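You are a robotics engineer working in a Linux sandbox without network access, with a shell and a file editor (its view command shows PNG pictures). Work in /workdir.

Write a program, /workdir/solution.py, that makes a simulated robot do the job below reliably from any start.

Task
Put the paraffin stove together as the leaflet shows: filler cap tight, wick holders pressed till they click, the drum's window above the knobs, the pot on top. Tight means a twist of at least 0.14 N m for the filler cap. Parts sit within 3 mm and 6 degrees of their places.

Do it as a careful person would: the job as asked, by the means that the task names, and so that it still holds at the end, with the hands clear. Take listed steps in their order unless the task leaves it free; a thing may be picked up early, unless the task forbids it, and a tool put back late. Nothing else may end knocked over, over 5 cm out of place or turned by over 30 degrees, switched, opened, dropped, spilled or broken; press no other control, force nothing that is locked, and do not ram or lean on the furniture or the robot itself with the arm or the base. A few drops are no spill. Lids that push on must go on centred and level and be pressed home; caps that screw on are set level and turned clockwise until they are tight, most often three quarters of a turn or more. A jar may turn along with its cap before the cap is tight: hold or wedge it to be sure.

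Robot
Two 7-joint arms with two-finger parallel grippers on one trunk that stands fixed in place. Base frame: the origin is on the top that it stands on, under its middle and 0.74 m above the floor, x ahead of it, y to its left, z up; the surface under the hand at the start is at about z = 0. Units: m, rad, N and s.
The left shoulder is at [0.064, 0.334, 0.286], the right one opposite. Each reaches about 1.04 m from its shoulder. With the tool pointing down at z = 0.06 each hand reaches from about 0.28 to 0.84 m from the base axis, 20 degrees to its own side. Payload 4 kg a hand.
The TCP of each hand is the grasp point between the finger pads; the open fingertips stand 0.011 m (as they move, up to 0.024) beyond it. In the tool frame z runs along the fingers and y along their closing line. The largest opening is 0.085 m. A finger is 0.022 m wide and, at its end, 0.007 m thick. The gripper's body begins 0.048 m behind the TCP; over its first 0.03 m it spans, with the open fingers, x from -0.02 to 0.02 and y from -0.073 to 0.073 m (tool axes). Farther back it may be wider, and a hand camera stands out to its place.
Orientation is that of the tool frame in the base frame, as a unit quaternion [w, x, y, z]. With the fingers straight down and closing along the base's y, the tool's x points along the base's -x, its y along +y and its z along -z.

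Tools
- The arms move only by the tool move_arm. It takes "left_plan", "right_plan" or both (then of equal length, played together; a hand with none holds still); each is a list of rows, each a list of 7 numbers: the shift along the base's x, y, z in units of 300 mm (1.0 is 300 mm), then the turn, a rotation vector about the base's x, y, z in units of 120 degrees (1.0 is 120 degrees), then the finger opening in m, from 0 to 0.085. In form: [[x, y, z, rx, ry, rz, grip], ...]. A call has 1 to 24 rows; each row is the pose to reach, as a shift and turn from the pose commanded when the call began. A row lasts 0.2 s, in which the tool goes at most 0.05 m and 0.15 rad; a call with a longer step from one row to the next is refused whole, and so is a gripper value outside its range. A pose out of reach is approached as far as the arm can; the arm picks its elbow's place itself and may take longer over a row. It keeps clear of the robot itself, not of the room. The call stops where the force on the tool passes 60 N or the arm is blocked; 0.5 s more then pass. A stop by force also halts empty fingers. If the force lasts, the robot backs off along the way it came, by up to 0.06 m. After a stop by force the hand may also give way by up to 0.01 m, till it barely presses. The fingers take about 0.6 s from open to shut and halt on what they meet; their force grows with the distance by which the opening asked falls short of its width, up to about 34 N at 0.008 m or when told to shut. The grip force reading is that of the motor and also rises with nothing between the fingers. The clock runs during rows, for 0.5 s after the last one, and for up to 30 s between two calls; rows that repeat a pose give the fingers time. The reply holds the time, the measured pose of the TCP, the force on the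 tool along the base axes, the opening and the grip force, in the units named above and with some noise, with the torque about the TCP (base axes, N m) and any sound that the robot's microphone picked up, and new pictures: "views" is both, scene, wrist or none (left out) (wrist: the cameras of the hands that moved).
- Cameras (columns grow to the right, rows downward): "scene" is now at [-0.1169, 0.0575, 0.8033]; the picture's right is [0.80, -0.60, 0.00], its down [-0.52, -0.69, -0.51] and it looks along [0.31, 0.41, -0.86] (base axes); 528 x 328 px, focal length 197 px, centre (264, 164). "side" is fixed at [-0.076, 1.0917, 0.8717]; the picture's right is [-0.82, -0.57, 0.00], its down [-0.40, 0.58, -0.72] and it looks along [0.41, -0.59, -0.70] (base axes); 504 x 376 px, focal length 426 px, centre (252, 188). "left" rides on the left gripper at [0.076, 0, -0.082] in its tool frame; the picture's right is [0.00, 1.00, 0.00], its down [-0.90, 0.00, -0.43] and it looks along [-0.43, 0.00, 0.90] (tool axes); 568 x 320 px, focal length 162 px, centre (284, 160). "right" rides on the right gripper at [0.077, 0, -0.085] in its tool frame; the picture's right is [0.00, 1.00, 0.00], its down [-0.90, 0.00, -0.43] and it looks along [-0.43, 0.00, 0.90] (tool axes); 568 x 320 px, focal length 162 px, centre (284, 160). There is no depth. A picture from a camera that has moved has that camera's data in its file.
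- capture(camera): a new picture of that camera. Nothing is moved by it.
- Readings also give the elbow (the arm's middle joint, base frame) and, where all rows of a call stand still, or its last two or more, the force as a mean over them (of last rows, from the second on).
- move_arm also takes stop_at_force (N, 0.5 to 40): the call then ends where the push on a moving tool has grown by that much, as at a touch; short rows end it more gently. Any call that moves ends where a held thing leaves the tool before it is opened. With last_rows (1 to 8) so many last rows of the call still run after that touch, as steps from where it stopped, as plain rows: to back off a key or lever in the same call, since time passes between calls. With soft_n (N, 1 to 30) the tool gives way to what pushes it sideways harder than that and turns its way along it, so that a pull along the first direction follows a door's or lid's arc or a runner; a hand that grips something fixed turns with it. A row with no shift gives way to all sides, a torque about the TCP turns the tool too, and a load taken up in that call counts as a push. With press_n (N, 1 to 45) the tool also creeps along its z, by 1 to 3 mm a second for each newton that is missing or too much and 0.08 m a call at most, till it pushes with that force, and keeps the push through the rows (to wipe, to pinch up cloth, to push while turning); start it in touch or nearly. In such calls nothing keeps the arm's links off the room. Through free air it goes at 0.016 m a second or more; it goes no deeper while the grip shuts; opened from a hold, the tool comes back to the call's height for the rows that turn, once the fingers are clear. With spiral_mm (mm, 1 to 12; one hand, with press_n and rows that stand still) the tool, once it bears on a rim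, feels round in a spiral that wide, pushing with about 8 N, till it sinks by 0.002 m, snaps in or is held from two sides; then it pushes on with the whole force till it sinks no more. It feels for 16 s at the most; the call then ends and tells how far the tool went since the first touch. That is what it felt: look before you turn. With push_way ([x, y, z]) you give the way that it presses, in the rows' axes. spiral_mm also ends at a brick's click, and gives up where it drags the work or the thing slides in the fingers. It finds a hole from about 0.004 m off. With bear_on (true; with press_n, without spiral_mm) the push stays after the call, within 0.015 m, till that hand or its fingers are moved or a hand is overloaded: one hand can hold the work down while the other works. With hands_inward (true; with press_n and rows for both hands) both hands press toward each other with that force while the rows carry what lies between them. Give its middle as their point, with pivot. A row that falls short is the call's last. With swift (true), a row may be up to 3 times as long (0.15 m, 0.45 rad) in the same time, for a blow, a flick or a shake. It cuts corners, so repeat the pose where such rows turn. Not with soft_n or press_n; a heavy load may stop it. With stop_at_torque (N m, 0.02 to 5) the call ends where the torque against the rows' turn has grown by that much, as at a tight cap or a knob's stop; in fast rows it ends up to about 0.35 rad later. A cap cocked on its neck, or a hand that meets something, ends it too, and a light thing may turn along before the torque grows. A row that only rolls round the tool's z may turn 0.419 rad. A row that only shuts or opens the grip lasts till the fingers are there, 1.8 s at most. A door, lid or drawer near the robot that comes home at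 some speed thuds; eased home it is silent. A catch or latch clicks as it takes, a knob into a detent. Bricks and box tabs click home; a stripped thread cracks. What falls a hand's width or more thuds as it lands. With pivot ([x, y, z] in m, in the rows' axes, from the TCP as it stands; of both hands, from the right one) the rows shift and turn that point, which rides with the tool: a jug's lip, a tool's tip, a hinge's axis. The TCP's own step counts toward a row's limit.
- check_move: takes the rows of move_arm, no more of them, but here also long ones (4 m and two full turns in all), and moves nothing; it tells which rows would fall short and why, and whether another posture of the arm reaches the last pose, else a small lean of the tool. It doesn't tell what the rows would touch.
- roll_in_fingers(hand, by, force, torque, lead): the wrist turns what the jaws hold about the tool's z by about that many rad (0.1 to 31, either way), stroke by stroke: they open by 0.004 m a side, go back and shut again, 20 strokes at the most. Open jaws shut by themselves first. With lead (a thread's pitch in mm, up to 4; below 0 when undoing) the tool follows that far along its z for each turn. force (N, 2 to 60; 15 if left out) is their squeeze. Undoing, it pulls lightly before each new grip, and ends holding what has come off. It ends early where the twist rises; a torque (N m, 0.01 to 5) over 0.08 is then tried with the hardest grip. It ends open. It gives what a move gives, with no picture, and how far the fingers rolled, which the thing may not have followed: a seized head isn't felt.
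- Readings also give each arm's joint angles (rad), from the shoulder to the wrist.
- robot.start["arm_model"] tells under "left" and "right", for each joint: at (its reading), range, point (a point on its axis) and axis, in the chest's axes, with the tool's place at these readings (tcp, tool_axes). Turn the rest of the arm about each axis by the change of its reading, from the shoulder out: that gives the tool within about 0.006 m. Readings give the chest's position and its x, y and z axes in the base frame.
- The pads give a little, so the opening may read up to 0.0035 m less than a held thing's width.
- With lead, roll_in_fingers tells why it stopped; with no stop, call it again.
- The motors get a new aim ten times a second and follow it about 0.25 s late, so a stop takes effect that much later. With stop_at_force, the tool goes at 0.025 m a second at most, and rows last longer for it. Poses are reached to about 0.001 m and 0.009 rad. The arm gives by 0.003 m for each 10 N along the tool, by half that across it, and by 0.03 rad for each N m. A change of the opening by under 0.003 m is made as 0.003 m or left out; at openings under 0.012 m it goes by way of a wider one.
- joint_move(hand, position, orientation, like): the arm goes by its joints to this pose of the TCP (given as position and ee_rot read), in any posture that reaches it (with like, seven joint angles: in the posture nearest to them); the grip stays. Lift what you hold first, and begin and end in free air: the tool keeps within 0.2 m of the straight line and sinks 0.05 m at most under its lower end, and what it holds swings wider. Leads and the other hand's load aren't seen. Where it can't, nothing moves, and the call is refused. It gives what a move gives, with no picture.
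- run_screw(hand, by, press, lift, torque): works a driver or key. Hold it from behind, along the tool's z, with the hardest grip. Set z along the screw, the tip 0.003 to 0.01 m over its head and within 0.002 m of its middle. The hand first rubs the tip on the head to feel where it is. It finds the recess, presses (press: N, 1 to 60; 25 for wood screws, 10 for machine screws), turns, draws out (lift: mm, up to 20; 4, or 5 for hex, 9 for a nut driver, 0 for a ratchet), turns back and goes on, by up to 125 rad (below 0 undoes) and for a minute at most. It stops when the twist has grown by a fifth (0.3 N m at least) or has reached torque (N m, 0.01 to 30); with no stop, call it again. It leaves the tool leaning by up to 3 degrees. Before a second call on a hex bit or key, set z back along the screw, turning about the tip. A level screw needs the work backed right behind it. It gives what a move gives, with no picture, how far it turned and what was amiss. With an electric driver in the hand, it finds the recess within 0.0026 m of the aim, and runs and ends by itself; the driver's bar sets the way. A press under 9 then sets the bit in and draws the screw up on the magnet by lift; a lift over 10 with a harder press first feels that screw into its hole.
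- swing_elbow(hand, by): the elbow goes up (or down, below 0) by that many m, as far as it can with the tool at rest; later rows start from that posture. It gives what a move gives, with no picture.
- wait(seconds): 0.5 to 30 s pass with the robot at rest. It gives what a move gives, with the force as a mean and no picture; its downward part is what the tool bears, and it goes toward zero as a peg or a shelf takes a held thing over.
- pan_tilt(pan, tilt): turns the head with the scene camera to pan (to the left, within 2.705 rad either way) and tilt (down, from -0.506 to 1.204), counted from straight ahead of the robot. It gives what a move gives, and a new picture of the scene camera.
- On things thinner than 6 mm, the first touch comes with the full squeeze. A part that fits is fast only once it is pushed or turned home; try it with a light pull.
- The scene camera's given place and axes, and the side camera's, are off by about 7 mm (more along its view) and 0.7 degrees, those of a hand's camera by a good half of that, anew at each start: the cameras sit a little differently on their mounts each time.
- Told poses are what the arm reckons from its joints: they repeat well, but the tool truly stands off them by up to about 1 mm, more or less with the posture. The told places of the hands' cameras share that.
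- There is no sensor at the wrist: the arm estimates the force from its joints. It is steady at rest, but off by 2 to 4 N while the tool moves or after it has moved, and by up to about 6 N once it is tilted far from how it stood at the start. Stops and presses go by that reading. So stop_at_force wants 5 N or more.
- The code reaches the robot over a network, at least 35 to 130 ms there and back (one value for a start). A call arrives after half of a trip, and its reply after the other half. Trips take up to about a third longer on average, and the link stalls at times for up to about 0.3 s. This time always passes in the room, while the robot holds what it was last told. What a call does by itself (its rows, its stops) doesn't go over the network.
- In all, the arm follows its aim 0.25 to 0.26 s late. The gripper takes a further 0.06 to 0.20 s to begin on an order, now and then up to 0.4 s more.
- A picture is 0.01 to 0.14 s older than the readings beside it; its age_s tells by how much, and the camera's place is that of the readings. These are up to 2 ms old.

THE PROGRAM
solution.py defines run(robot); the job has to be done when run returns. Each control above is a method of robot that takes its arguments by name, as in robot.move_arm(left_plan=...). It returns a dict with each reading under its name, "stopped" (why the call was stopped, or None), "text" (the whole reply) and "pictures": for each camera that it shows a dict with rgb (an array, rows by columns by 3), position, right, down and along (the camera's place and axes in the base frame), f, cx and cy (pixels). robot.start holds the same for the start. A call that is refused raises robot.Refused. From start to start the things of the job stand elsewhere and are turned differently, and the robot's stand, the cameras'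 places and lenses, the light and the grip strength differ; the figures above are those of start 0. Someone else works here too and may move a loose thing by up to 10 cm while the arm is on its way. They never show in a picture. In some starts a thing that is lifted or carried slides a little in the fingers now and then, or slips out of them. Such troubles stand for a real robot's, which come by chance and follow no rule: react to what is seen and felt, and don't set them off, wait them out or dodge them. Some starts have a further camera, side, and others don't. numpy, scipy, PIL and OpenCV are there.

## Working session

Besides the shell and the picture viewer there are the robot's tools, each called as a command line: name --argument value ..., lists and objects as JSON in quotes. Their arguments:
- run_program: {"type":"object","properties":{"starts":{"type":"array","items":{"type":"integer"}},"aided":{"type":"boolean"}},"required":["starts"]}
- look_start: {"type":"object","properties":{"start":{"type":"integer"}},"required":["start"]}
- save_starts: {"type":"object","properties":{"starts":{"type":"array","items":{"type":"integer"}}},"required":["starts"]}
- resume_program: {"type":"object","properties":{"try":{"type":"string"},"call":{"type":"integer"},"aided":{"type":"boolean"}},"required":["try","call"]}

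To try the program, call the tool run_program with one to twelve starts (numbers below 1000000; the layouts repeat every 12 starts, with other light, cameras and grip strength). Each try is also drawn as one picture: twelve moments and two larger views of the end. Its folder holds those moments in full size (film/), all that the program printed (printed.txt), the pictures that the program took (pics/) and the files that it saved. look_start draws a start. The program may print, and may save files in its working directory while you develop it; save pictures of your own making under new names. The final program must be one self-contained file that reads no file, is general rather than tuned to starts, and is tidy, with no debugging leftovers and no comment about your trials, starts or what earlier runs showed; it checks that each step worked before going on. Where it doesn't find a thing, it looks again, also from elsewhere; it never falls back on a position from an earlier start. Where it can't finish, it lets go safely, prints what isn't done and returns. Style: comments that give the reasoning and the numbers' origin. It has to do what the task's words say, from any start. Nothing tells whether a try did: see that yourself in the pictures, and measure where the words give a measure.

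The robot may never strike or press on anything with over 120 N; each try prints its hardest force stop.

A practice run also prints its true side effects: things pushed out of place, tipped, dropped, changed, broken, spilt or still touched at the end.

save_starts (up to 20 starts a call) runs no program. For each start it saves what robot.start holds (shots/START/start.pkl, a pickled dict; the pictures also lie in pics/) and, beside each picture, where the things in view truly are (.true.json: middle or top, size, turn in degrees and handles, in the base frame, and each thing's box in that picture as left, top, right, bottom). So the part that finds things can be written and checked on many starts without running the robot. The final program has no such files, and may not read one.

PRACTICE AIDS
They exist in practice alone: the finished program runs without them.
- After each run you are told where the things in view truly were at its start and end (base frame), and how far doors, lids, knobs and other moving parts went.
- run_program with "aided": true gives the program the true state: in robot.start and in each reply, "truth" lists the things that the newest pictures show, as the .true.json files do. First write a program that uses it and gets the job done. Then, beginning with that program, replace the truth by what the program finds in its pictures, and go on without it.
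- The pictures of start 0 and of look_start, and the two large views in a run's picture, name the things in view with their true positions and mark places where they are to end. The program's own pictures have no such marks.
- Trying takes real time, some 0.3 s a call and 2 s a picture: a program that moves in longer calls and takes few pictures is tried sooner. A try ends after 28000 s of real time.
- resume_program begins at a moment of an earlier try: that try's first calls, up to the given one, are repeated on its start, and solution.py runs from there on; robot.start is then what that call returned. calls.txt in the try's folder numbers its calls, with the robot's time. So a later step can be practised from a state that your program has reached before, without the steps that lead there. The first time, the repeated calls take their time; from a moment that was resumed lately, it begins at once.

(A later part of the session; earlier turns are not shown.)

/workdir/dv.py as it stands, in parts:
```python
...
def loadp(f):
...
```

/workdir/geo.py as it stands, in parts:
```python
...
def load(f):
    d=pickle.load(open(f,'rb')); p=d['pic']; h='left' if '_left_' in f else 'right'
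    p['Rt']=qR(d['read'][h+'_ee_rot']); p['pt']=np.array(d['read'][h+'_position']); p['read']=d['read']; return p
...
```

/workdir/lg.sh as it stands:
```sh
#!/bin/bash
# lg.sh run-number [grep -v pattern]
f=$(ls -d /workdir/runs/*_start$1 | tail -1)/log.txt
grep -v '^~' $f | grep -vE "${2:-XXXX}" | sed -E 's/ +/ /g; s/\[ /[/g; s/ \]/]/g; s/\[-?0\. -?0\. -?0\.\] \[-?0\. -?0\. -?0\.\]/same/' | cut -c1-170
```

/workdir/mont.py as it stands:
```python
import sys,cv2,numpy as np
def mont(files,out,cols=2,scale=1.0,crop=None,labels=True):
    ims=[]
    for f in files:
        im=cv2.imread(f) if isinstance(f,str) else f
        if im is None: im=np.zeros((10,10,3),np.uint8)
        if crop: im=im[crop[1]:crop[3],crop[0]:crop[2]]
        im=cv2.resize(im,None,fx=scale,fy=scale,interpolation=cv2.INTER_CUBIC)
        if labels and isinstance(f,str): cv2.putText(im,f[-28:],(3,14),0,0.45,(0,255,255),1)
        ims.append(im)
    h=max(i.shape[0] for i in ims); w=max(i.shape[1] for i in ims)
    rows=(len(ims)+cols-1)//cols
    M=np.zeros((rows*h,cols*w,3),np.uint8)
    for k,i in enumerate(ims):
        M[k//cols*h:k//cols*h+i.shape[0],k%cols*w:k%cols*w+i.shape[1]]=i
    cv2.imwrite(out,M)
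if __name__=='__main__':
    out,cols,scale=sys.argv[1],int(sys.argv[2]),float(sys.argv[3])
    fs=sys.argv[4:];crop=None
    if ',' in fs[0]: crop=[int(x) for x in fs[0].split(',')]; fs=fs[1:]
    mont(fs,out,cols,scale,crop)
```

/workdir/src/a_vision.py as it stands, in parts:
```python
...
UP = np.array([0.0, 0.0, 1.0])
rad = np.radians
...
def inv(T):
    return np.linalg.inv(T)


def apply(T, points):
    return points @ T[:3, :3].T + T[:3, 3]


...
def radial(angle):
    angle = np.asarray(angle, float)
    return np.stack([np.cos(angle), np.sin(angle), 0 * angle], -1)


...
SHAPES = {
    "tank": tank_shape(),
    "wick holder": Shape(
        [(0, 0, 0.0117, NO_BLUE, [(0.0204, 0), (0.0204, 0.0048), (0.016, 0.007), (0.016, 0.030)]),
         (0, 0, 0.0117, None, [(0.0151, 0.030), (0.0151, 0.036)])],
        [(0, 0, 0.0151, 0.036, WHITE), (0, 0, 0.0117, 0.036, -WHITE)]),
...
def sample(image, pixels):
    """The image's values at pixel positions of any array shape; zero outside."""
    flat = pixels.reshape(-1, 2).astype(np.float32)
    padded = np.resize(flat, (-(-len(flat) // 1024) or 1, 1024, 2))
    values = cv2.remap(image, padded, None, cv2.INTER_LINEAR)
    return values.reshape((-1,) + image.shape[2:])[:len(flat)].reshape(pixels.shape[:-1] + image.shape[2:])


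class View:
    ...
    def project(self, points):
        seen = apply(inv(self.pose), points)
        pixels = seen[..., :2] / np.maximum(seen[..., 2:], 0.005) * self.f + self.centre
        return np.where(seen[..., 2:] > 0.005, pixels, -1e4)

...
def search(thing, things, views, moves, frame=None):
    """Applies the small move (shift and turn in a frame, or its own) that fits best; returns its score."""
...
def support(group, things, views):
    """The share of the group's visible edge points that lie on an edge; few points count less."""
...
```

run_program --starts '[4,7,0,6,8,9]' --aided true

```text
start 4: the program ran to its end; ended at 440 s after 263 calls; force stops 0; side effects: none; picture: runs/018_start4/film.png
truly, at the start (base frame, m): stove tank middle [0.51, 0.004, 0.039], turned 169.0 degrees; flame cap middle [0.294, 0.035, 0.034], turned -179.0 degrees; flame cap middle [0.224, 0.034, 0.034], turned -179.0 degrees; flame cap middle [0.155, 0.032, 0.034], turned -179.0 degrees; stove drum middle [0.884, -0.12, 0.061], turned -143.0 degrees; pot grate middle [0.814, 0.038, 0.017], turned 167.0 degrees; stone dizi pot middle [0.185, -0.067, 0.06], turned -179.0 degrees; wick holder middle [0.293, 0.11, 0.024], turned -179.0 degrees; wick holder middle [0.223, 0.108, 0.024], turned -179.0 degrees; wick holder middle [0.153, 0.107, 0.024], turned -179.0 degrees; filler cap middle [0.096, 0.071, 0.017], turned -179.0 degrees; stove leaflet middle [0.41, -0.328, 0.133], turned -180.0 degrees; right stove tray middle [0.202, -0.022, 0.007], turned -179.0 degrees
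truly, at the end (base frame, m): stove tank middle [0.51, 0.004, 0.039], turned 169.0 degrees; flame cap middle [0.294, 0.035, 0.034], turned -179.0 degrees; flame cap middle [0.535, -0.046, 0.083], turned -160.0 degrees; flame cap middle [0.576, 0.002, 0.083], turned -140.0 degrees; stove drum middle [0.884, -0.12, 0.061], turned -143.0 degrees; pot grate middle [0.814, 0.038, 0.017], turned 167.0 degrees; stone dizi pot middle [0.185, -0.067, 0.06], turned -179.0 degrees; wick holder middle [0.534, -0.046, 0.068], turned -160.0 degrees; wick holder middle [0.513, 0.015, 0.068], turned -77.0 degrees; wick holder middle [0.576, 0.003, 0.068], turned -110.0 degrees; filler cap middle [0.417, 0.014, 0.073], turned 26.0 degrees
Trying again: neither hand can get at the flame cap.
Trying again: neither hand can get at the flame cap.
Trying again: neither hand can get at the flame cap.
Trying again: neither hand can get at the flame cap.
Trying again: neither hand can get at the flame cap.
Trying again: neither hand can get at the flame cap.
Stopped: the flame cap could not be put in place. Not done: flame cap, drum, grate, pot

start 7: the program ran to its end; ended at 680 s after 386 calls; force stops 0; side effects: none; picture: runs/018_start7/film.png
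truly, at the start (base frame, m): stove tank middle [0.242, 0.008, 0.039], turned -63.0 degrees; flame cap middle [0.269, -0.23, 0.034], turned -94.0 degrees; flame cap middle [0.264, -0.3, 0.034], turned -94.0 degrees; flame cap middle [0.259, -0.369, 0.034], turned -94.0 degrees; stove drum middle [0.351, 0.409, 0.061], turned -36.0 degrees; pot grate middle [0.221, 0.295, 0.017], turned -86.0 degrees; stone dizi pot middle [0.361, -0.349, 0.06], turned -94.0 degrees; wick holder middle [0.194, -0.225, 0.024], turned -94.0 degrees; wick holder middle [0.189, -0.294, 0.024], turned -94.0 degrees; wick holder middle [0.184, -0.364, 0.024], turned -94.0 degrees; filler cap middle [0.215, -0.424, 0.017], turned -94.0 degrees; stove leaflet middle [0.624, -0.072, 0.133], turned -90.0 degrees; right stove tray middle [0.317, -0.327, 0.007], turned -94.0 degrees; yellow t-shirt middle [0.151, -0.609, 0.033], its own corners (two of the hem, then the upper outer ends) [[0.087, -0.604, 0.001], [0.125, -0.614, 0.001], [0.176, -0.702, 0.001], [0.101, -0.53, 0.001]], the middle of its top edge [0.248, -0.625, 0.002], 22% lying open
truly, at the end (base frame, m): stove tank middle [0.243, 0.008, 0.039], turned -63.0 degrees; flame cap middle [0.266, 0.058, 0.083], turned -67.0 degrees; flame cap middle [0.204, 0.061, 0.083], turned -16.0 degrees; flame cap middle [0.232, 0.005, 0.083], turned 62.0 degrees; stove drum middle [0.234, 0.04, 0.105], turned -61.0 degrees; pot grate middle [0.229, 0.291, 0.017], turned -80.0 degrees; stone dizi pot middle [0.361, -0.349, 0.06], turned -94.0 degrees; wick holder middle [0.267, 0.058, 0.068], turned -97.0 degrees; wick holder middle [0.203, 0.061, 0.068], turned 42.0 degrees; wick holder middle [0.232, 0.004, 0.068], turned -177.0 degrees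; filler cap middle [0.292, -0.071, 0.074], turned 3.0 degrees; yellow t-shirt middle [0.151, -0.609, 0.033], its own corners (two of the hem, then the upper outer ends) [[0.087, -0.604, 0.001], [0.125, -0.614, 0.001], [0.176, -0.702, 0.001], [0.101, -0.53, 0.001]], the middle of its top edge [0.248, -0.625, 0.002], 22% lying open
Trying again: there is no free way for the right hand.
Trying again: the fingers shut to 0.0592 m, which is not the grate's width.
Trying again: the fingers shut to 0.0595 m, which is not the grate's width.
Trying again: the fingers shut to 0.0600 m, which is not the grate's width.
Trying again: the fingers shut to 0.0600 m, which is not the grate's width.
Trying again: the fingers shut to 0.0600 m, which is not the grate's width.
Trying again: the fingers shut to 0.0595 m, which is not the grate's width.
Stopped: the grate could not be put in place. Not done: grate, pot

start 0: the program ran to its end; ended at 537 s after 329 calls; force stops 0; side effects: none; picture: runs/018_start0/film.png
truly, at the start (base frame, m): stove tank middle [0.342, 0.464, 0.039], turned -102.0 degrees; flame cap middle [0.311, 0.225, 0.034], turned -93.0 degrees; flame cap middle [0.307, 0.156, 0.034], turned -93.0 degrees; flame cap middle [0.303, 0.086, 0.034], turned -93.0 degrees; stove drum middle [0.426, 0.844, 0.061], turned -38.0 degrees; pot grate middle [0.291, 0.737, 0.017], turned -88.0 degrees; stone dizi pot middle [0.405, 0.108, 0.06], turned -93.0 degrees; wick holder middle [0.236, 0.229, 0.024], turned -93.0 degrees; wick holder middle [0.232, 0.16, 0.024], turned -93.0 degrees; wick holder middle [0.229, 0.09, 0.024], turned -93.0 degrees; filler cap middle [0.26, 0.031, 0.017], turned -93.0 degrees; right stove tray middle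 [0.361, 0.129, 0.007], turned -93.0 degrees; yellow t-shirt middle [0.201, -0.159, 0.033], its own corners (two of the hem, then the upper outer ends) [[0.137, -0.154, 0.001], [0.175, -0.164, 0.001], [0.226, -0.252, 0.001], [0.151, -0.08, 0.001]], the middle of its top edge [0.298, -0.175, 0.002], 22% lying open; stove leaflet middle [0.662, 0.355, 0.133], turned -89.0 degrees
truly, at the end (base frame, m): stove tank middle [0.341, 0.464, 0.039], turned -103.0 degrees; flame cap middle [0.33, 0.467, 0.083], turned -46.0 degrees; flame cap middle [0.346, 0.529, 0.083], turned -37.0 degrees; flame cap middle [0.392, 0.487, 0.083], turned -27.0 degrees; stove drum middle [0.356, 0.494, 0.105], turned -103.0 degrees; pot grate middle [0.357, 0.494, 0.162], turned -103.0 degrees; stone dizi pot middle [0.356, 0.494, 0.227], turned -27.0 degrees; wick holder middle [0.331, 0.467, 0.068], turned -46.0 degrees; wick holder middle [0.392, 0.486, 0.068], turned -67.0 degrees; wick holder middle [0.345, 0.53, 0.068], turned -4.0 degrees; filler cap middle [0.329, 0.371, 0.073], turned 153.0 degrees; left stove tray middle [0.38, 0.79, 0.007], turned -88.0 degrees; folded red t-shirt middle [0.151, -0.54, 0.01], turned -91.0 degrees
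The stove is together.

start 6: the program ran to its end; ended at 590 s after 351 calls; force stops 0; side effects: none; picture: runs/018_start6/film.png
truly, at the start (base frame, m): stove tank middle [0.301, 0.457, 0.039], turned -80.0 degrees; flame cap middle [0.307, 0.218, 0.034], turned -87.0 degrees; flame cap middle [0.311, 0.148, 0.034], turned -87.0 degrees; flame cap middle [0.314, 0.078, 0.034], turned -87.0 degrees; stove drum middle [0.453, 0.824, 0.061], turned -43.0 degrees; pot grate middle [0.311, 0.727, 0.017], turned -93.0 degrees; stone dizi pot middle [0.413, 0.111, 0.06], turned -87.0 degrees; wick holder middle [0.232, 0.214, 0.024], turned -87.0 degrees; wick holder middle [0.236, 0.144, 0.024], turned -87.0 degrees; wick holder middle [0.239, 0.075, 0.024], turned -87.0 degrees; filler cap middle [0.277, 0.019, 0.017], turned -87.0 degrees; left stove tray middle [0.403, 0.774, 0.007], turned -93.0 degrees; right stove tray middle [0.367, 0.128, 0.007], turned -87.0 degrees; stove leaflet middle [0.666, 0.396, 0.133], turned -91.0 degrees; yellow t-shirt middle [0.201, -0.159, 0.033], its own corners (two of the hem, then the upper outer ends) [[0.137, -0.154, 0.001], [0.175, -0.164, 0.001], [0.226, -0.252, 0.001], [0.151, -0.08, 0.001]], the middle of its top edge [0.298, -0.175, 0.002], 22% lying open
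truly, at the end (base frame, m): stove tank middle [0.22, 0.482, 0.039], turned -86.0 degrees; flame cap middle [0.21, 0.482, 0.083], turned -16.0 degrees; flame cap middle [0.204, 0.546, 0.083], turned 7.0 degrees; flame cap middle [0.261, 0.519, 0.083], turned -2.0 degrees; stove drum middle [0.225, 0.515, 0.105], turned -87.0 degrees; pot grate middle [0.226, 0.515, 0.162], turned -87.0 degrees; stone dizi pot middle [0.226, 0.516, 0.227], turned -4.0 degrees; wick holder middle [0.209, 0.482, 0.068], turned -10.0 degrees; wick holder middle [0.204, 0.546, 0.068], turned 50.0 degrees; wick holder middle [0.262, 0.518, 0.068], turned 38.0 degrees; filler cap middle [0.234, 0.39, 0.073], turned 140.0 degrees; left stove tray middle [0.403, 0.774, 0.007], turned -93.0 degrees; folded red t-shirt middle [0.151, -0.54, 0.01], turned -91.0 degrees
The stove is together.

start 8: the program ran to its end; ended at 810 s after 457 calls; force stops 0; side effects: none; picture: runs/018_start8/film.png
truly, at the start (base frame, m): stove tank middle [0.359, 0.449, 0.039], turned -83.0 degrees; flame cap middle [0.309, 0.223, 0.034], turned -96.0 degrees; flame cap middle [0.302, 0.154, 0.034], turned -96.0 degrees; flame cap middle [0.295, 0.084, 0.034], turned -96.0 degrees; stove drum middle [0.403, 0.867, 0.061], turned -28.0 degrees; pot grate middle [0.291, 0.737, 0.017], turned -78.0 degrees; stone dizi pot middle [0.397, 0.102, 0.06], turned -96.0 degrees; wick holder middle [0.234, 0.23, 0.024], turned -96.0 degrees; wick holder middle [0.227, 0.161, 0.024], turned -96.0 degrees; wick holder middle [0.22, 0.091, 0.024], turned -96.0 degrees; filler cap middle [0.25, 0.031, 0.017], turned -96.0 degrees; right stove tray middle [0.354, 0.125, 0.007], turned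 -96.0 degrees; yellow t-shirt middle [0.202, -0.159, 0.033], its own corners (two of the hem, then the upper outer ends) [[0.137, -0.154, 0.001], [0.175, -0.163, 0.001], [0.226, -0.252, 0.001], [0.152, -0.08, 0.001]], the middle of its top edge [0.298, -0.175, 0.002], 22% lying open; left stove tray middle [0.368, 0.806, 0.007], turned -78.0 degrees; stove leaflet middle [0.673, 0.355, 0.133], turned -89.0 degrees
truly, at the end (base frame, m): stove tank middle [0.359, 0.449, 0.039], turned -82.0 degrees; flame cap middle [0.347, 0.449, 0.083], turned -48.0 degrees; flame cap middle [0.34, 0.512, 0.083], turned -27.0 degrees; flame cap middle [0.398, 0.487, 0.083], turned -26.0 degrees; stove drum middle [0.363, 0.483, 0.105], turned -82.0 degrees; pot grate middle [0.363, 0.483, 0.162], turned -82.0 degrees; stone dizi pot middle [0.362, 0.483, 0.227], turned -34.0 degrees; wick holder middle [0.348, 0.448, 0.068], turned -175.0 degrees; wick holder middle [0.399, 0.487, 0.068], turned -76.0 degrees; wick holder middle [0.339, 0.512, 0.068], turned 2.0 degrees; filler cap middle [0.379, 0.358, 0.073], turned 152.0 degrees; left stove tray middle [0.368, 0.806, 0.007], turned -78.0 degrees; folded red t-shirt middle [0.151, -0.54, 0.01], turned -91.0 degrees
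Trying again: the flame cap did not go home.
Trying again: the drum's window is not seen.
Trying again: the drum's window is not seen.
Trying again: the drum's window is not seen.
The stove is together.

start 9: the program ran to its end; ended at 522 s after 317 calls; force stops 0; side effects: none; picture: runs/018_start9/film.png
truly, at the start (base frame, m): stove tank middle [0.342, 0.458, 0.039], turned -86.0 degrees; flame cap middle [0.31, 0.228, 0.034], turned -93.0 degrees; flame cap middle [0.306, 0.158, 0.034], turned -93.0 degrees; flame cap middle [0.302, 0.089, 0.034], turned -93.0 degrees; stove drum middle [0.407, 0.821, 0.061], turned -41.0 degrees; pot grate middle [0.267, 0.72, 0.017], turned -91.0 degrees; stone dizi pot middle [0.404, 0.111, 0.06], turned -93.0 degrees; wick holder middle [0.235, 0.232, 0.024], turned -93.0 degrees; wick holder middle [0.231, 0.162, 0.024], turned -93.0 degrees; wick holder middle [0.228, 0.092, 0.024], turned -93.0 degrees; filler cap middle [0.259, 0.033, 0.017], turned -93.0 degrees; right stove tray middle [0.36, 0.132, 0.007], turned -93.0 degrees; yellow t-shirt middle [0.201, -0.159, 0.033], its own corners (two of the hem, then the upper outer ends) [[0.137, -0.154, 0.001], [0.175, -0.164, 0.001], [0.226, -0.252, 0.001], [0.151, -0.08, 0.001]], the middle of its top edge [0.298, -0.175, 0.002], 22% lying open; stove leaflet middle [0.676, 0.413, 0.133], turned -93.0 degrees
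truly, at the end (base frame, m): stove tank middle [0.342, 0.458, 0.039], turned -86.0 degrees; flame cap middle [0.331, 0.457, 0.083], turned -49.0 degrees; flame cap middle [0.326, 0.521, 0.083], turned -19.0 degrees; flame cap middle [0.384, 0.493, 0.083], turned -14.0 degrees; stove drum middle [0.347, 0.493, 0.105], turned -85.0 degrees; pot grate middle [0.348, 0.492, 0.162], turned -146.0 degrees; stone dizi pot middle [0.346, 0.491, 0.227], turned -29.0 degrees; wick holder middle [0.331, 0.458, 0.068], turned -44.0 degrees; wick holder middle [0.384, 0.494, 0.068], turned -67.0 degrees; wick holder middle [0.326, 0.522, 0.068], turned 2.0 degrees; filler cap middle [0.356, 0.366, 0.073], turned 152.0 degrees; left stove tray middle [0.358, 0.769, 0.007], turned -91.0 degrees; folded red t-shirt middle [0.151, -0.54, 0.01], turned -91.0 degrees
The stove is together.
```

```bash
cd /workdir; ./lg.sh 4 'found|calibrate' | tail -42; echo; ./lg.sh 7 'found|calibrate' | tail -50
```

```text
 52.7 c22 mount [0.0722 0.0002 -0.0814] 0.89
 52.7 c22 trays [[0.87, -0.11], [0.22, -0.05]]
 95.9 c45 hold [0.41, 0.5, 0.43] [-0.7 -0.1 -0.3] [0.7 -0.6 -0.1] T[-0.8 0.9 0.3] L[0.1 -0.8 15.2]
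 165.3 c88 hold [0.68, 0.74] [0.9 0.7 -0.3] [-0.6 0.2 -0.1] T[-0.5 -0.2 0.6] L[0.7 -0. 15.3]
 187.3 c103 track filler cap [0.106 -0.025 0.006] moved [11.8 -95.7] 0.73 T[-1.8 -0.3 -0.5]
 190.0 c105 route left 4.2 (0.24, 0, 0.016, 0.0, 0.53)
 200.0 c112 other flame cap [0.3 -0.9] T[-0.9 -0.6 -0.9]
 202.8 c114 route left 4.1 (0.24, 0, 0.016, 0.0, 0.34)
 208.1 c116 hold [1.03, 0.93] same T[-1.4 -0.9 -0.6] L[1.9 0.3 19.7]
 209.9 c119 hold [0.76, 0.6] same T[-1.1 -1.1 -0.3] L[1.8 -0.1 20.]
 234.6 c136 turn 70 70 True 0.09 0.04 yaw 134.0 z 0.067 T[-0.3 -1.8 0.] yaw 0.2
 342.2 c188 turn 94 902 True -0.27 0.34 yaw 26.0 z 0.062 T[-0.5 -1.7 0.] yaw 0.1
 362.1 c200 hold [0.83, 0.92] [-0.4 0.1 -0.2] [0.6 -0.1 0.] T[-0.8 -0.8 0.1] L[-0.2 -0.8 18.8]
 398.1 c229 plan flame cap right 158.7 lean 40
 398.1 c230 TROUBLE neither hand can get at the flame cap T[356.5 -322.4 -55.8]
 398.1 c230 look [0.891 -0.368 0.] 0.3 9.3
 403.9 c232 look [0.891 -0.368 0.] 0.3 9.2
 404.9 c234 plan flame cap left 80.7 lean 40
 404.9 c235 TROUBLE neither hand can get at the flame cap T[140.8 -279.4 -55.8]
 417.6 c244 plan flame cap right 83.4 lean 40
 417.6 c245 TROUBLE neither hand can get at the flame cap T[334.4 -334.5 -55.8]
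 417.6 c245 look [0.869 -0.38 0.] 0.3 6.8
 420.3 c247 look [0.869 -0.38 0.] 0.3 9.3
 421.3 c249 plan flame cap right 189.2 lean 40
 421.3 c250 TROUBLE neither hand can get at the flame cap T[316.2 -325.7 -55.8]
 423.6 c252 look [0.851 -0.372 0.] 0.3 7.0
 424.7 c254 plan flame cap right 83.5 lean 40
 424.7 c255 TROUBLE neither hand can get at the flame cap T[340.2 -339.5 -55.8]
 424.7 c255 look [0.875 -0.385 0.] 0.3 6.7
 426.9 c257 look [0.875 -0.385 0.] 0.3 9.1
 428.0 c259 plan flame cap right 162.3 lean 40
 428.0 c260 TROUBLE neither hand can get at the flame cap T[321.7 -330.5 -55.8]
 440.4 c263 END real 354 s, cpu 38 s

 272.1 c148 move r [0.292 -0.072 0.1] err [0.6 -0.2 3.8] F [-0.2, -0.5, 0.5] gap 0.048 q [0.6 0.4 -0.3 2.1 0.2 0.6 0.8] dq 0.33 
 317.8 c167 turn 120 720 False 0.08 0.38 yaw 3.0 z 0.063 T[0.2 0.1 0.] yaw 0.2
 369.3 c202 hold [0.58, 0.86] [0.3 -0.3 -1.5] [0.3 1. -0.1] T[-0.1 0.4 0.1] L[4.1 -0.2 17.]
 405.1 c224 hold [0.78, 0.9] [-0.1 0.1 -1.2] [1.7 -0.9 -0.6] T[0.8 0.7 -0.] L[3.9 0.1 17.]
 411.1 c229 down flame cap left 1.5 off [0.5 0.6]
 425.7 c237 window True -35.5 T[-0.4 -0.8 0.] yaw 0.5
 425.7 c237 route right 151.9 (0, 0, -0.019, 69.7, -2.19)
 425.7 c238 TROUBLE there is no free way for the right hand T[-0.4 -0.8 0.] yaw 0.5
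 425.7 c238 route right 145.4 (0, 0, -0.032, 43.6, -3.14)
 425.7 c238 route right 190.5 (0, 0, -0.036, 81.5, -2.97)
 425.7 c238 route right 104.0 (0, 0, -0.012, 29.5, -2.79)
 425.7 c238 route right 168.4 (0, 0, -0.006, 100.6, -3.32)
 425.7 c238 route right 84.0 (0, 0, 0.012, 79.8, -2.97)
 425.7 c238 route right 165.6 (0, 0, -0.016, 86.6, -3.67)
 425.7 c238 route right 207.2 (0, 0, -0.014, 130.8, -2.97)
 425.7 c238 route right 141.2 (0, 0, 0.006, 133.2, -2.62)
 425.7 c238 look [0.436 0.555 0.] 0.3 6.7
 425.7 c238 route right 93.6 (0, 0, 0.01, 88.1, -2.62)
 425.7 c238 route right 172.5 (0, 0, -0.031, 71.9, -2.62)
 425.7 c238 route right 158.9 (0, 0, -0.011, 85.5, -2.27)
 425.7 c238 look [0.266 0.555 0.] 0.3 9.0
 425.7 c238 route right 66.9 (0, 0, 0.003, 57.1, -2.27)
 425.7 c238 route right 74.8 (0, 0, -0.005, 8.1, -1.92)
 425.7 c238 route right 792.7 (0, 0, -0.099, 517.7, -4.71)
 425.7 c238 route right 62.3 (0.175, 0, 0.001, 0.5, -2.27)
 425.7 c238 route right 123.9 (0.2, 0, -0.041, 5.9, -3.32)
 425.7 c238 route right 236.8 (0, 0, -0.067, 58.6, -3.67)
 425.7 c238 route right 159.1 (0, 0, -0.052, 18.2, -3.14)
 425.7 c238 route right 135.1 (0, 1, -0.022, 47.8, -3.67)
 425.7 c238 route right 217.6 (0, 1, -0.04, 100.1, -4.19)
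 425.7 c238 route right 22.1 (0, 1, 0.004, 12.4, -3.14)
 490.6 c262 mount [0.0795 0.0015 -0.0863] 0.81
 490.6 c262 look [0.283 0.391 0.066] 0.17 7.4
 495.1 c264 window False 123.0 T[-0.3 0.8 0.] yaw 159.0
 499.1 c266 window True -35.0 T[-0.9 0.8 -0.] yaw 1.0
 517.4 c277 hold [0.53, 0.94] [-0.9 1. -0.1] [-0.2 -0.1 -0.] T[-1.4 0.6 0.2] yaw 0.1 tilt 1 L[0.1 -67.8 50.3]
 530.6 c286 window True -60.0 T[-0.3 1.4 0.] yaw 1.0
 530.6 c286 plan grate left 10.1 lean 20
 549.4 c299 TROUBLE the fingers shut to 0.0592 m, which is not the grate's width T[-1.1 0.8 0.] yaw 0.2
 557.2 c303 plan grate left 13.8 lean 20
 572.5 c315 TROUBLE the fingers shut to 0.0595 m, which is not the grate's width T[-1.2 0.3 0.] yaw 0.3
 580.2 c319 plan grate left 17.5 lean 20
 595.0 c331 TROUBLE the fingers shut to 0.0600 m, which is not the grate's width T[-1.1 1.3 0.] yaw 0.3
 602.7 c335 plan grate left 19.9 lean 20
 616.0 c347 TROUBLE the fingers shut to 0.0600 m, which is not the grate's width T[-1.6 -1.3 0.] yaw 0.1
 629.0 c353 plan grate left 21.2 lean 20
 644.6 c365 TROUBLE the fingers shut to 0.0600 m, which is not the grate's width T[-1.8 0.8 0.] yaw 0.0
 657.1 c371 plan grate left 23.4 lean 20
 673.8 c384 TROUBLE the fingers shut to 0.0595 m, which is not the grate's width T[-1.3 -0.6 0.] yaw -0.2
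 679.9 c386 END real 518 s, cpu 69 s
```

```bash
cd /workdir; grep -E 'plan grate' runs/018_start7/log.txt | head -4 | cut -c1-120; grep -E 'found|flame cap' runs/018_start4/log.txt | sed -E 's/ +/ /g' | grep -v plan | cut -c1-130 | head -24; for k in 0 9; do grep -E 'move' runs/018_start$k/log.txt | awk '/gap 0.00[2-5]/{print "drum",$0} /gap 0.05[23]/{print "grate/pot",$0}' | sed -E 's/ +/ /g; s/err \[[^]]*\]//; s/q \[.*//' | tail -22 | head -16 | cut -c1-100; break; done; ./lg.sh 8 'found|calibrate' | tail -42
```

```text
~ 530.6 c286   plan grate left 10.1 lean 20 twist [-0. -0.]
~ 530.6 c286   plan grate right 308.8 lean -40 twist [-0.4  3.1]
~ 530.6 c286   plan grate left 10.1 lean 20 twist [-0. -0.]
~ 530.6 c286   plan grate right 308.8 lean -40 twist [-0.4  3.1]
~ 60.7 c27 found drum [ 0.883 -0.12 0.006] 0.86 T[-1. -0.4 0. ] yaw 143.0
~ 60.7 c27 found grate [0.813 0.037 0.006] 0.79 T[-0.6 -1.1 0. ] yaw 0.1
 60.7 c27 found flame cap [ 0.891 -0.368 0. ] 0.5 T[ 597.5 -403.4 -6.9]
~ 71.7 c32 found pot [ 0.184 -0.067 0.006] 0.86 T[-1.1 -0.1 0. ]
~ 71.7 c32 found wick holder [0.222 0.109 0.006] 0.82 T[-1.1 0.6 0. ]
~ 71.7 c32 found wick holder [0.292 0.11 0.006] 0.79 T[-1.3 0.4 0. ]
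~ 71.7 c32 found wick holder [0.152 0.107 0.006] 0.8 T[-1. 0.1 0. ]
~ 71.7 c32 found flame cap [0.223 0.033 0.006] 0.82 T[-0.7 -0.8 -0.9]
~ 71.7 c32 found flame cap [0.154 0.032 0.006] 0.74 T[-1.2 0.3 -0.9]
~ 71.7 c32 found filler cap [0.094 0.071 0.006] 0.86 T[-1.6 0.2 -0.5]
 200.0 c112 other flame cap [ 0.3 -0.9] T[-0.9 -0.6 -0.9]
~ 350.0 c192 track flame cap [0.224 0.033 0.006] moved [ 0.3 -0.1] 0.83 T[-0.4 -0.9 -0.9]
~ 351.7 c194 track flame cap [0.224 0.033 0.006] moved [0.2 0.2] 0.86 T[-0.2 -0.7 -0.9]
~ 354.6 c196 track flame cap [0.224 0.033 0.006] moved [-0.1 0.1] 0.85 T[-0.3 -0.6 -0.9]
~ 369.0 c207 down flame cap left 0.0 off [ 0.2 -0.7]
~ 372.5 c211 inspect flame cap [-0.5 0.7] turn 0.0 0.91 T[-0.6 -1. -0.9]
~ 378.3 c214 track flame cap [0.154 0.032 0.006] moved [-0. 0.7] 0.78 T[-0.9 0.1 -0.9]
~ 380.0 c216 track flame cap [0.154 0.032 0.006] moved [ 0.1 -0.4] 0.89 T[-0.8 -0.3 -0.9]
~ 382.8 c218 track flame cap [0.154 0.032 0.006] moved [-0.2 0.2] 0.96 T[-1. -0. -0.9]
~ 395.4 c226 down flame cap left 0.1 off [ 0.1 -0.4]
~ 398.1 c229 inspect flame cap [-0.5 0.5] turn 0.0 0.89 T[-0.2 -0.8 -0.9]
 398.1 c230 TROUBLE neither hand can get at the flame cap T[ 356.5 -322.4 -55.8]
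 404.9 c235 TROUBLE neither hand can get at the flame cap T[ 140.8 -279.4 -55.8]
 417.6 c245 TROUBLE neither hand can get at the flame cap T[ 334.4 -334.5 -55.8]
drum ~ 447.8 c265 move l [0.49 0.822 0.112]  F [2.0, -1.7, 2.8] gap 0.0036 
drum ~ 449.5 c266 move l [0.49 0.823 0.176]  F [-0.1, 0.0, -1.1] gap 0.0036 
drum ~ 454.6 c268 move l [0.364 0.427 0.245]  F [2.7, -1.2, -1.4] gap 0.0036 
drum ~ 456.5 c271 move l [0.364 0.426 0.172]  F [0.9, -0.3, -1.8] gap 0.0036 
drum ~ 457.4 c272 move l [0.365 0.426 0.171]  F [0.8, 0.1, -1.7] gap 0.0036 
drum ~ 458.5 c274 move l [0.364 0.427 0.172]  F [1.5, -1.7, -1.5] gap 0.0036 
drum ~ 460.5 c275 move l [0.363 0.426 0.156]  F [1.0, -1.1, -1.2] gap 0.0036 
grate/pot ~ 489.1 c292 move l [0.291 0.737 0.033]  F [3.0, -2.8, 5.9] gap 0.0532 
grate/pot ~ 490.9 c293 move l [0.291 0.737 0.097]  F [1.2, 0.0, -2.8] gap 0.0532 
grate/pot ~ 495.8 c295 move l [0.356 0.492 0.217]  F [2.0, -1.6, -1.6] gap 0.0532 
grate/pot ~ 497.6 c298 move l [0.356 0.493 0.193]  F [2.5, -0.5, -0.5] gap 0.0532 
grate/pot ~ 499.9 c300 move l [0.357 0.493 0.178]  F [2.4, -0.9, -0.9] gap 0.0532 
grate/pot ~ 516.8 c314 move l [0.405 0.109 0.1 ]  F [-0.9, -1.7, 2.5] gap 0.0532 
grate/pot ~ 518.5 c315 move l [0.405 0.109 0.165]  F [1.8, -1.9, -3.0] gap 0.0532 
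grate/pot ~ 524.4 c317 move l [0.357 0.496 0.296]  F [1.2, -1.7, -2.8] gap 0.0532 
grate/pot ~ 526.2 c320 move l [0.358 0.493 0.273]  F [0.3, -1.1, -2.8] gap 0.0532 
 138.0 c73 hold [0.15, 0.21, 0.79] [1.1 0.3 7.5] [-1. 0.2 0.2] T[0.2 -0.2 -0.] tilt 1 L[2. 0.1 21.7]
 176.5 c97 hold [0.51, 0.59, 0.57] [-0.9 0.8 -0.2] [-2. -2.7 0.7] T[-0.1 0.7 0.1] L[1.5 -0.1 14.2]
 179.7 c101 hold [0.75, 0.67] same T[-0.3 1.3 -0.3] tilt 4 L[1.9 -0.5 13.8]
 200.8 c114 track filler cap [0.25 0.033 0.006] moved [0.7 2.2] 0.59 T[-0.5 1.7 -0.5]
 345.8 c185 turn 59 898 True -0.05 0.23 yaw 152.0 z 0.062 T[-0. -0.2 0.] yaw 0.0
 396.4 c216 hold [0.29, 0.46, 0.53] [-8.4 2. 10.5] [-2.4 -11.1 -0.2] T[-3.9 -0.6 -0.6] tilt 1 L[0.5 0.9 29.3]
 398.4 c218 hold [0.82, 0.79] same T[-3.2 -1. -1.6] tilt 12 L[0. 0.4 28.9]
 400.5 c221 hold [0.83, 0.79] same T[-3.5 -0.8 -1.9] tilt 12 L[0.4 0.6 28.7]
 403.7 c223 down flame cap left 31.8 off [0.6 0.2]
 406.4 c226 TROUBLE the flame cap did not go home T[-2.5 -1.1 -2.3] tilt 8
 407.6 c228 hold [0.53, 0.79] [-1.9 0.8 -0.8] [-0.9 -2.2 -0.1] T[-3. -1.4 -1.5] tilt 8 L[-1. 0.3 28.4]
 410.7 c232 hold [0.91, 0.82] same T[-3.3 -1.3 -1.1] tilt 11 L[-0.8 0.5 29.]
 463.4 c265 window True -27.1 T[-0.6 0.8 0.] yaw 0.9
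 485.6 c278 hold [0.82, 0.9] [-0.5 0.4 0.5] [-0.5 -0.1 0.] T[-1.2 -0.1 -0.1] yaw 0.1 L[0.9 -67.9 50.1]
 501.4 c288 LOST tank [0.361 0.483 0.] moved [0. 0.] 0.86 T[-0.4 0.3 0.] yaw -0.4
 526.8 c297 window False -82.2 T[-0.6 0.7 -0.] yaw 0.8
 536.5 c300 window False -82.2 T[-0.4 0.8 -0.] yaw 0.8
 544.4 c303 window False -82.2 T[-0.5 0.7 -0.] yaw 0.8
 550.0 c305 window False -82.3 T[-0.4 0.6 -0.] yaw 0.7
 553.5 c307 window False -82.3 T[-0.4 0.5 -0.] yaw 0.7
 553.5 c308 TROUBLE the drum's window is not seen T[-0.4 0.5 -0.] yaw 0.7
 568.6 c319 hold [0.84, 0.92] [0. -0.4 0.2] [0.4 -0.3 -0.] T[-0.1 -0.3 0.9] yaw -0.2 L[0.6 67.8 51.1]
 583.5 c329 LOST tank [0.361 0.482 0.] moved [0. 0.] 0.82 T[0.1 -0.3 0.] yaw -0.3
 608.2 c338 window False -81.3 T[-0.4 0.5 -0.] yaw 0.7
 617.9 c341 window False -81.3 T[-0.2 0.5 -0.] yaw 0.7
 627.0 c345 window False -81.2 T[-0.2 0.6 -0.] yaw 0.8
 632.8 c347 window False -81.3 T[-0.1 0.5 -0.] yaw 0.7
 636.6 c349 window False -81.2 T[-0.2 0.6 -0.] yaw 0.8
 636.6 c350 TROUBLE the drum's window is not seen T[-0.2 0.6 -0.] yaw 0.8
 651.5 c361 hold [0.82, 0.93] [-0.4 -0.3 0.3] [0.5 -0.1 0.] T[-0.4 -0.3 0.3] yaw 0.9 L[0.6 68. 51.1]
 667.5 c372 LOST tank [0.361 0.482 0.] moved [0. 0.] 0.79 T[0.1 -0.3 -0.] yaw -0.1
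 692.3 c381 window False -81.9 T[-0.1 -0.1 0.] yaw 0.1
 703.3 c385 window False -81.9 T[-0. -0.1 0.] yaw 0.1
 712.2 c389 window False -81.8 T[0. -0.1 0.] yaw 0.2
 717.7 c391 window False -81.9 T[-0. -0.1 -0.] yaw 0.1
 721.2 c393 window False -81.8 T[-0.1 -0. -0.] yaw 0.2
 721.2 c394 TROUBLE the drum's window is not seen T[-0.1 -0. -0.] yaw 0.2
 736.9 c406 hold [0.88, 0.93] [-0.2 -0.4 0.4] [0.4 -0.1 0.] T[-0.7 -0. 0.3] yaw 0.8 L[0.8 68.5 51.4]
 751.5 c416 window True -82.0 T[0.1 0.6 0.] yaw -0.0
 775.4 c431 hold [0.83, 0.75] same T[-1.4 -0.2 -0.5] yaw -0.3 L[0.9 0.7 15.3]
 800.0 c448 hold [0.47, 0.73] [1.1 -0.2 0.9] [-0.1 0.2 0.] T[0.2 0.7 -0.] L[-0.2 0.4 41.2]
 810.3 c457 END real 606 s, cpu 71 s
```

```bash
cd /workdir; cat runs/01[3458]_start*/log.txt | grep ' found ' | sed -E 's/ +/ /g' | python3 -c "
import sys,re,collections
d=collections.defaultdict(list)
for l in sys.stdin:
    m=re.search(r'found (\D+) \[.*?\] ([\d.]+)',l); d[m[1]].append(float(m[2]))
for k,v in d.items(): print(k,sorted(v)[:8],len(v))"
grep -E 'pic ' runs/018_start8/log.txt | awk '$2>=390 && $2<=412 || $2>=500 && $2<=502' | cut -c1-60; grep -E 'pic ' runs/018_start4/log.txt | tail -3; ls runs/018_start4/pics | sed -n '1,40p' | tr '\n' ' '
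```

```text
pot [0.72, 0.82, 0.84, 0.85, 0.86, 0.86, 0.88, 0.88] 14
wick holder [0.58, 0.59, 0.61, 0.61, 0.62, 0.62, 0.62, 0.63] 42
flame cap [0.5, 0.59, 0.62, 0.63, 0.63, 0.67, 0.69, 0.7] 42
filler cap [0.64, 0.76, 0.77, 0.78, 0.83, 0.85, 0.86, 0.87] 14
grate [0.66, 0.68, 0.69, 0.69, 0.7, 0.74, 0.75, 0.77] 14
drum [0.82, 0.82, 0.82, 0.86, 0.87, 0.88, 0.89, 0.93] 14
~ 396.4 c216 pic o/052_tank
~ 398.4 c218 pic o/053_tank
~ 400.5 c221 pic o/054_tank
~ 406.4 c226 pic o/055_trouble
~ 407.6 c228 pic o/056_tank
~ 410.7 c232 pic o/057_tank
~ 501.4 c288 pic o/074_lost
~ 421.3 c250 pic o/059_trouble
~ 424.7 c255 pic o/060_trouble
~ 428.0 c260 pic o/061_trouble
000_left.json 000_left.png 000_right.json 000_right.png 000_scene.json 000_scene.png 000_side.json 000_side.png 010_scene.json 010_scene.png 011_scene.json 011_scene.png 015_left.json 015_left.png 018_left.json 018_left.png 020_left.json 020_left.png 027_left.json 027_left.png 029_left.json 029_left.png 032_left.json 032_left.png 035_left.json 035_left.png 039_left.json 039_left.png 042_left.json 042_left.png 047_left.json 047_left.png 050_left.json 050_left.png 053_left.json 053_left.png 058_left.json 058_left.png 061_left.json 061_left.png 
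```

```bash
cd /workdir; python3 mont.py v/w.png 2 0.7 runs/018_start8/o/052_tank.jpg runs/018_start8/o/053_tank.jpg runs/018_start8/o/074_lost.jpg runs/018_start4/o/060_trouble.jpg; python3 mont.py v/w2.png 2 2 400,250,740,560 runs/018_start8/o/052_tank.jpg runs/018_start8/o/056_tank.jpg
```

```text
(no output)
```

View /workdir/v/w.png

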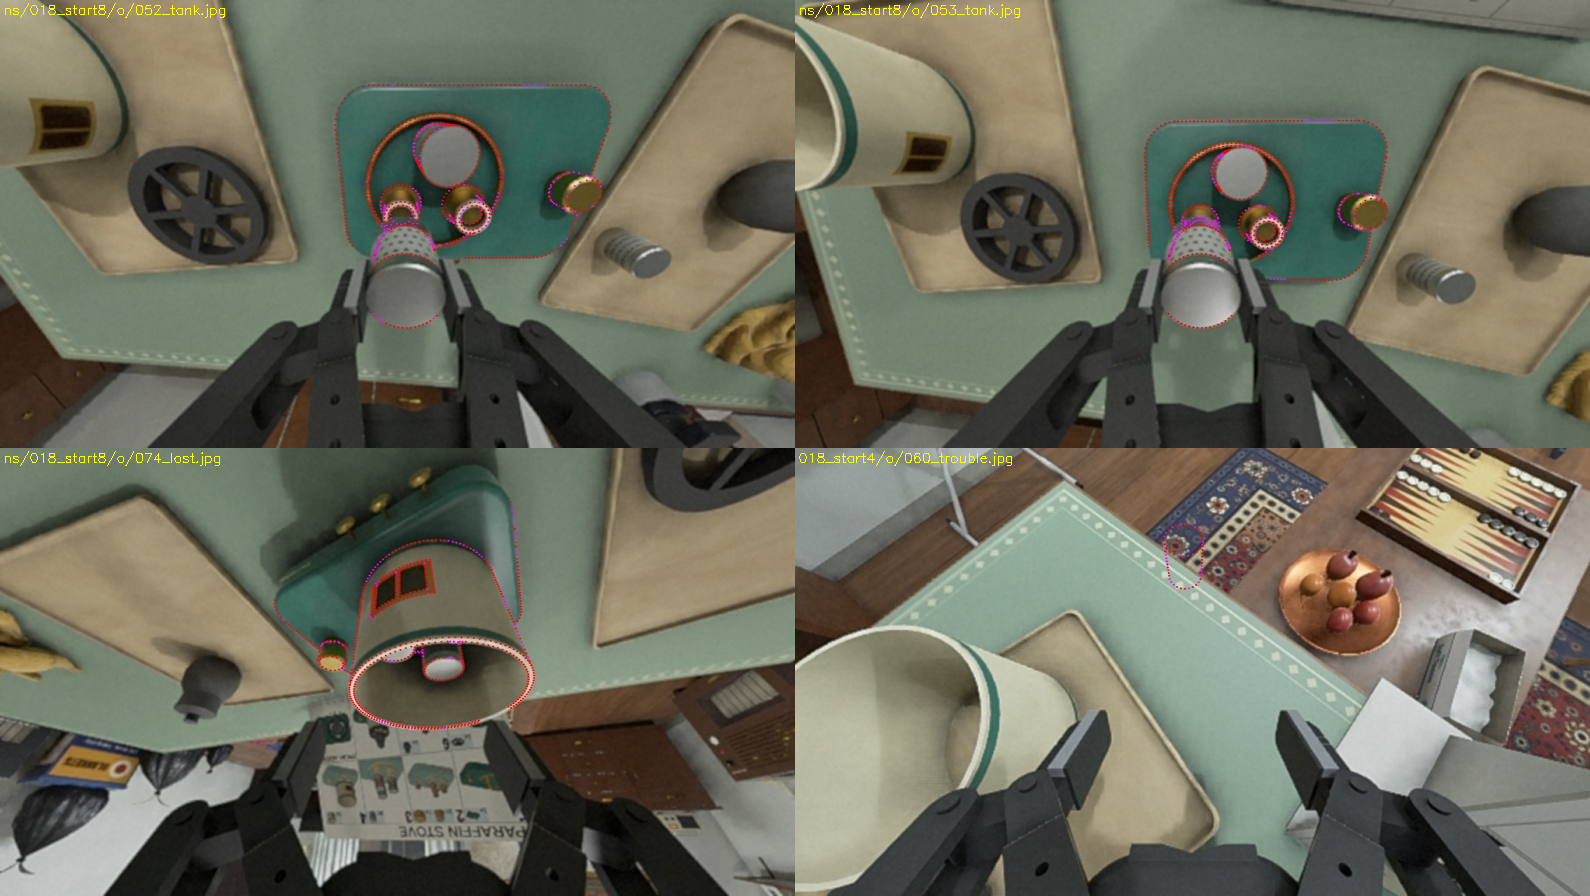

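View /workdir/v/w2.png

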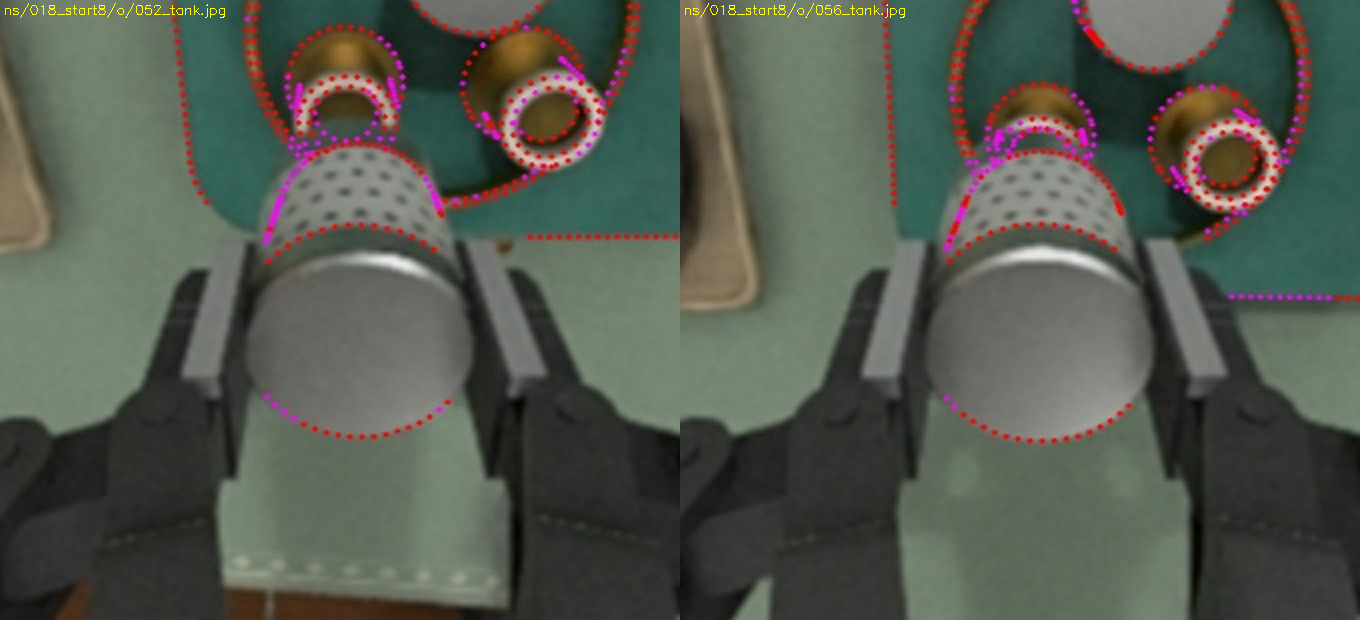

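```bash
cd /workdir; cat > t_flame.py <<'EOF'
from dv import *
import sys
kind=sys.argv[1]; R=float(sys.argv[2]); H=SHAPES[kind].height
ims=[];prof=[];crops=[]
for f in sorted(glob.glob('runs/01[58]_start*/o/*_tank.pkl')):
    d=pickle.load(open(f,'rb'))
    if not any(k==kind and p=='hand' for k,_,p,_ in d['things']): continue
    view,things=loadp(f)
    part=[t for t in things if t.kind==kind and t.parent is view.hand][0]
    e=apply(inv(part.pose),view.eye); a0=np.arctan2(e[1],e[0])
    if support([part],things,[view])<0.75: continue
    a=a0+rad(np.arange(-60,60.1,1)); z=np.arange(H+0.01,-0.012,-0.00025)
    P=apply(part.pose,R*radial(a)[None]+z[:,None,None]*UP)
    im=sample(view.rgb,view.project(P))
    ims.append(np.clip(255*(im/255)**0.8,0,255).astype(np.uint8)[:,:,::-1].copy()); prof.append(im[:,35:85].mean(1))
print(len(ims)); ims=ims[::max(1,len(ims)//24)][:24]
while len(ims)%12: ims.append(0*ims[0])
cv2.imwrite('v/w.png',np.vstack([np.hstack(ims[i:i+12]) for i in range(0,len(ims),12)]))
p=np.median(prof,0)
g=np.gradient(p.mean(1)); print([(round(z[i]*1000,1),round(g[i],1)) for i in range(1,len(g)-1) if abs(g[i])>1.2 and abs(g[i])>=max(abs(g[i-1]),abs(g[i+1]))])
for i in range(0,len(z),8): print(round(z[i]*1000),p[i].round(),end='; ')
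EOF
python3 t_flame.py "flame cap" 0.0205
```

```text
59
[(57.3, 13.3), (54.5, -14.6), (52.3, 2.7), (46.0, 6.4), (43.5, -4.7), (41.3, 4.3), (35.8, -3.7), (33.5, 3.8), (28.0, -3.6), (26.3, 2.8), (21.0, -2.4), (18.3, 1.9), (16.3, -4.2), (15.0, -4.5), (13.8, -1.9), (-1.7, -1.3)]
64 [ 91. 101.  98.]; 62 [87. 96. 96.]; 60 [86. 95. 94.]; 58 [89. 98. 97.]; 56 [159. 167. 164.]; 54 [111. 120. 113.]; 52 [63. 75. 65.]; 50 [67. 81. 71.]; 48 [67. 82. 72.]; 46 [ 88. 100.  92.]; 44 [109. 118. 114.]; 42 [85. 94. 90.]; 40 [112. 122. 117.]; 38 [114. 124. 119.]; 36 [107. 117. 111.]; 34 [ 95. 104.  98.]; 32 [114. 124. 120.]; 30 [116. 126. 121.]; 28 [102. 113. 106.]; 26 [101. 110. 105.]; 24 [114. 123. 120.]; 22 [113. 123. 119.]; 20 [ 99. 111. 105.]; 18 [104. 115. 109.]; 16 [ 98. 111. 107.]; 14 [68. 83. 76.]; 12 [54. 76. 66.]; 10 [54. 76. 66.]; 8 [55. 77. 66.]; 6 [55. 77. 65.]; 4 [58. 76. 63.]; 2 [63. 76. 60.]; 0 [71. 79. 60.]; -2 [75. 80. 51.]; -4 [78. 76. 45.]; -6 [86. 73. 39.]; -8 [89. 76. 36.]; -10 [92. 80. 36.]; -12 [96. 80. 37.]; 
```

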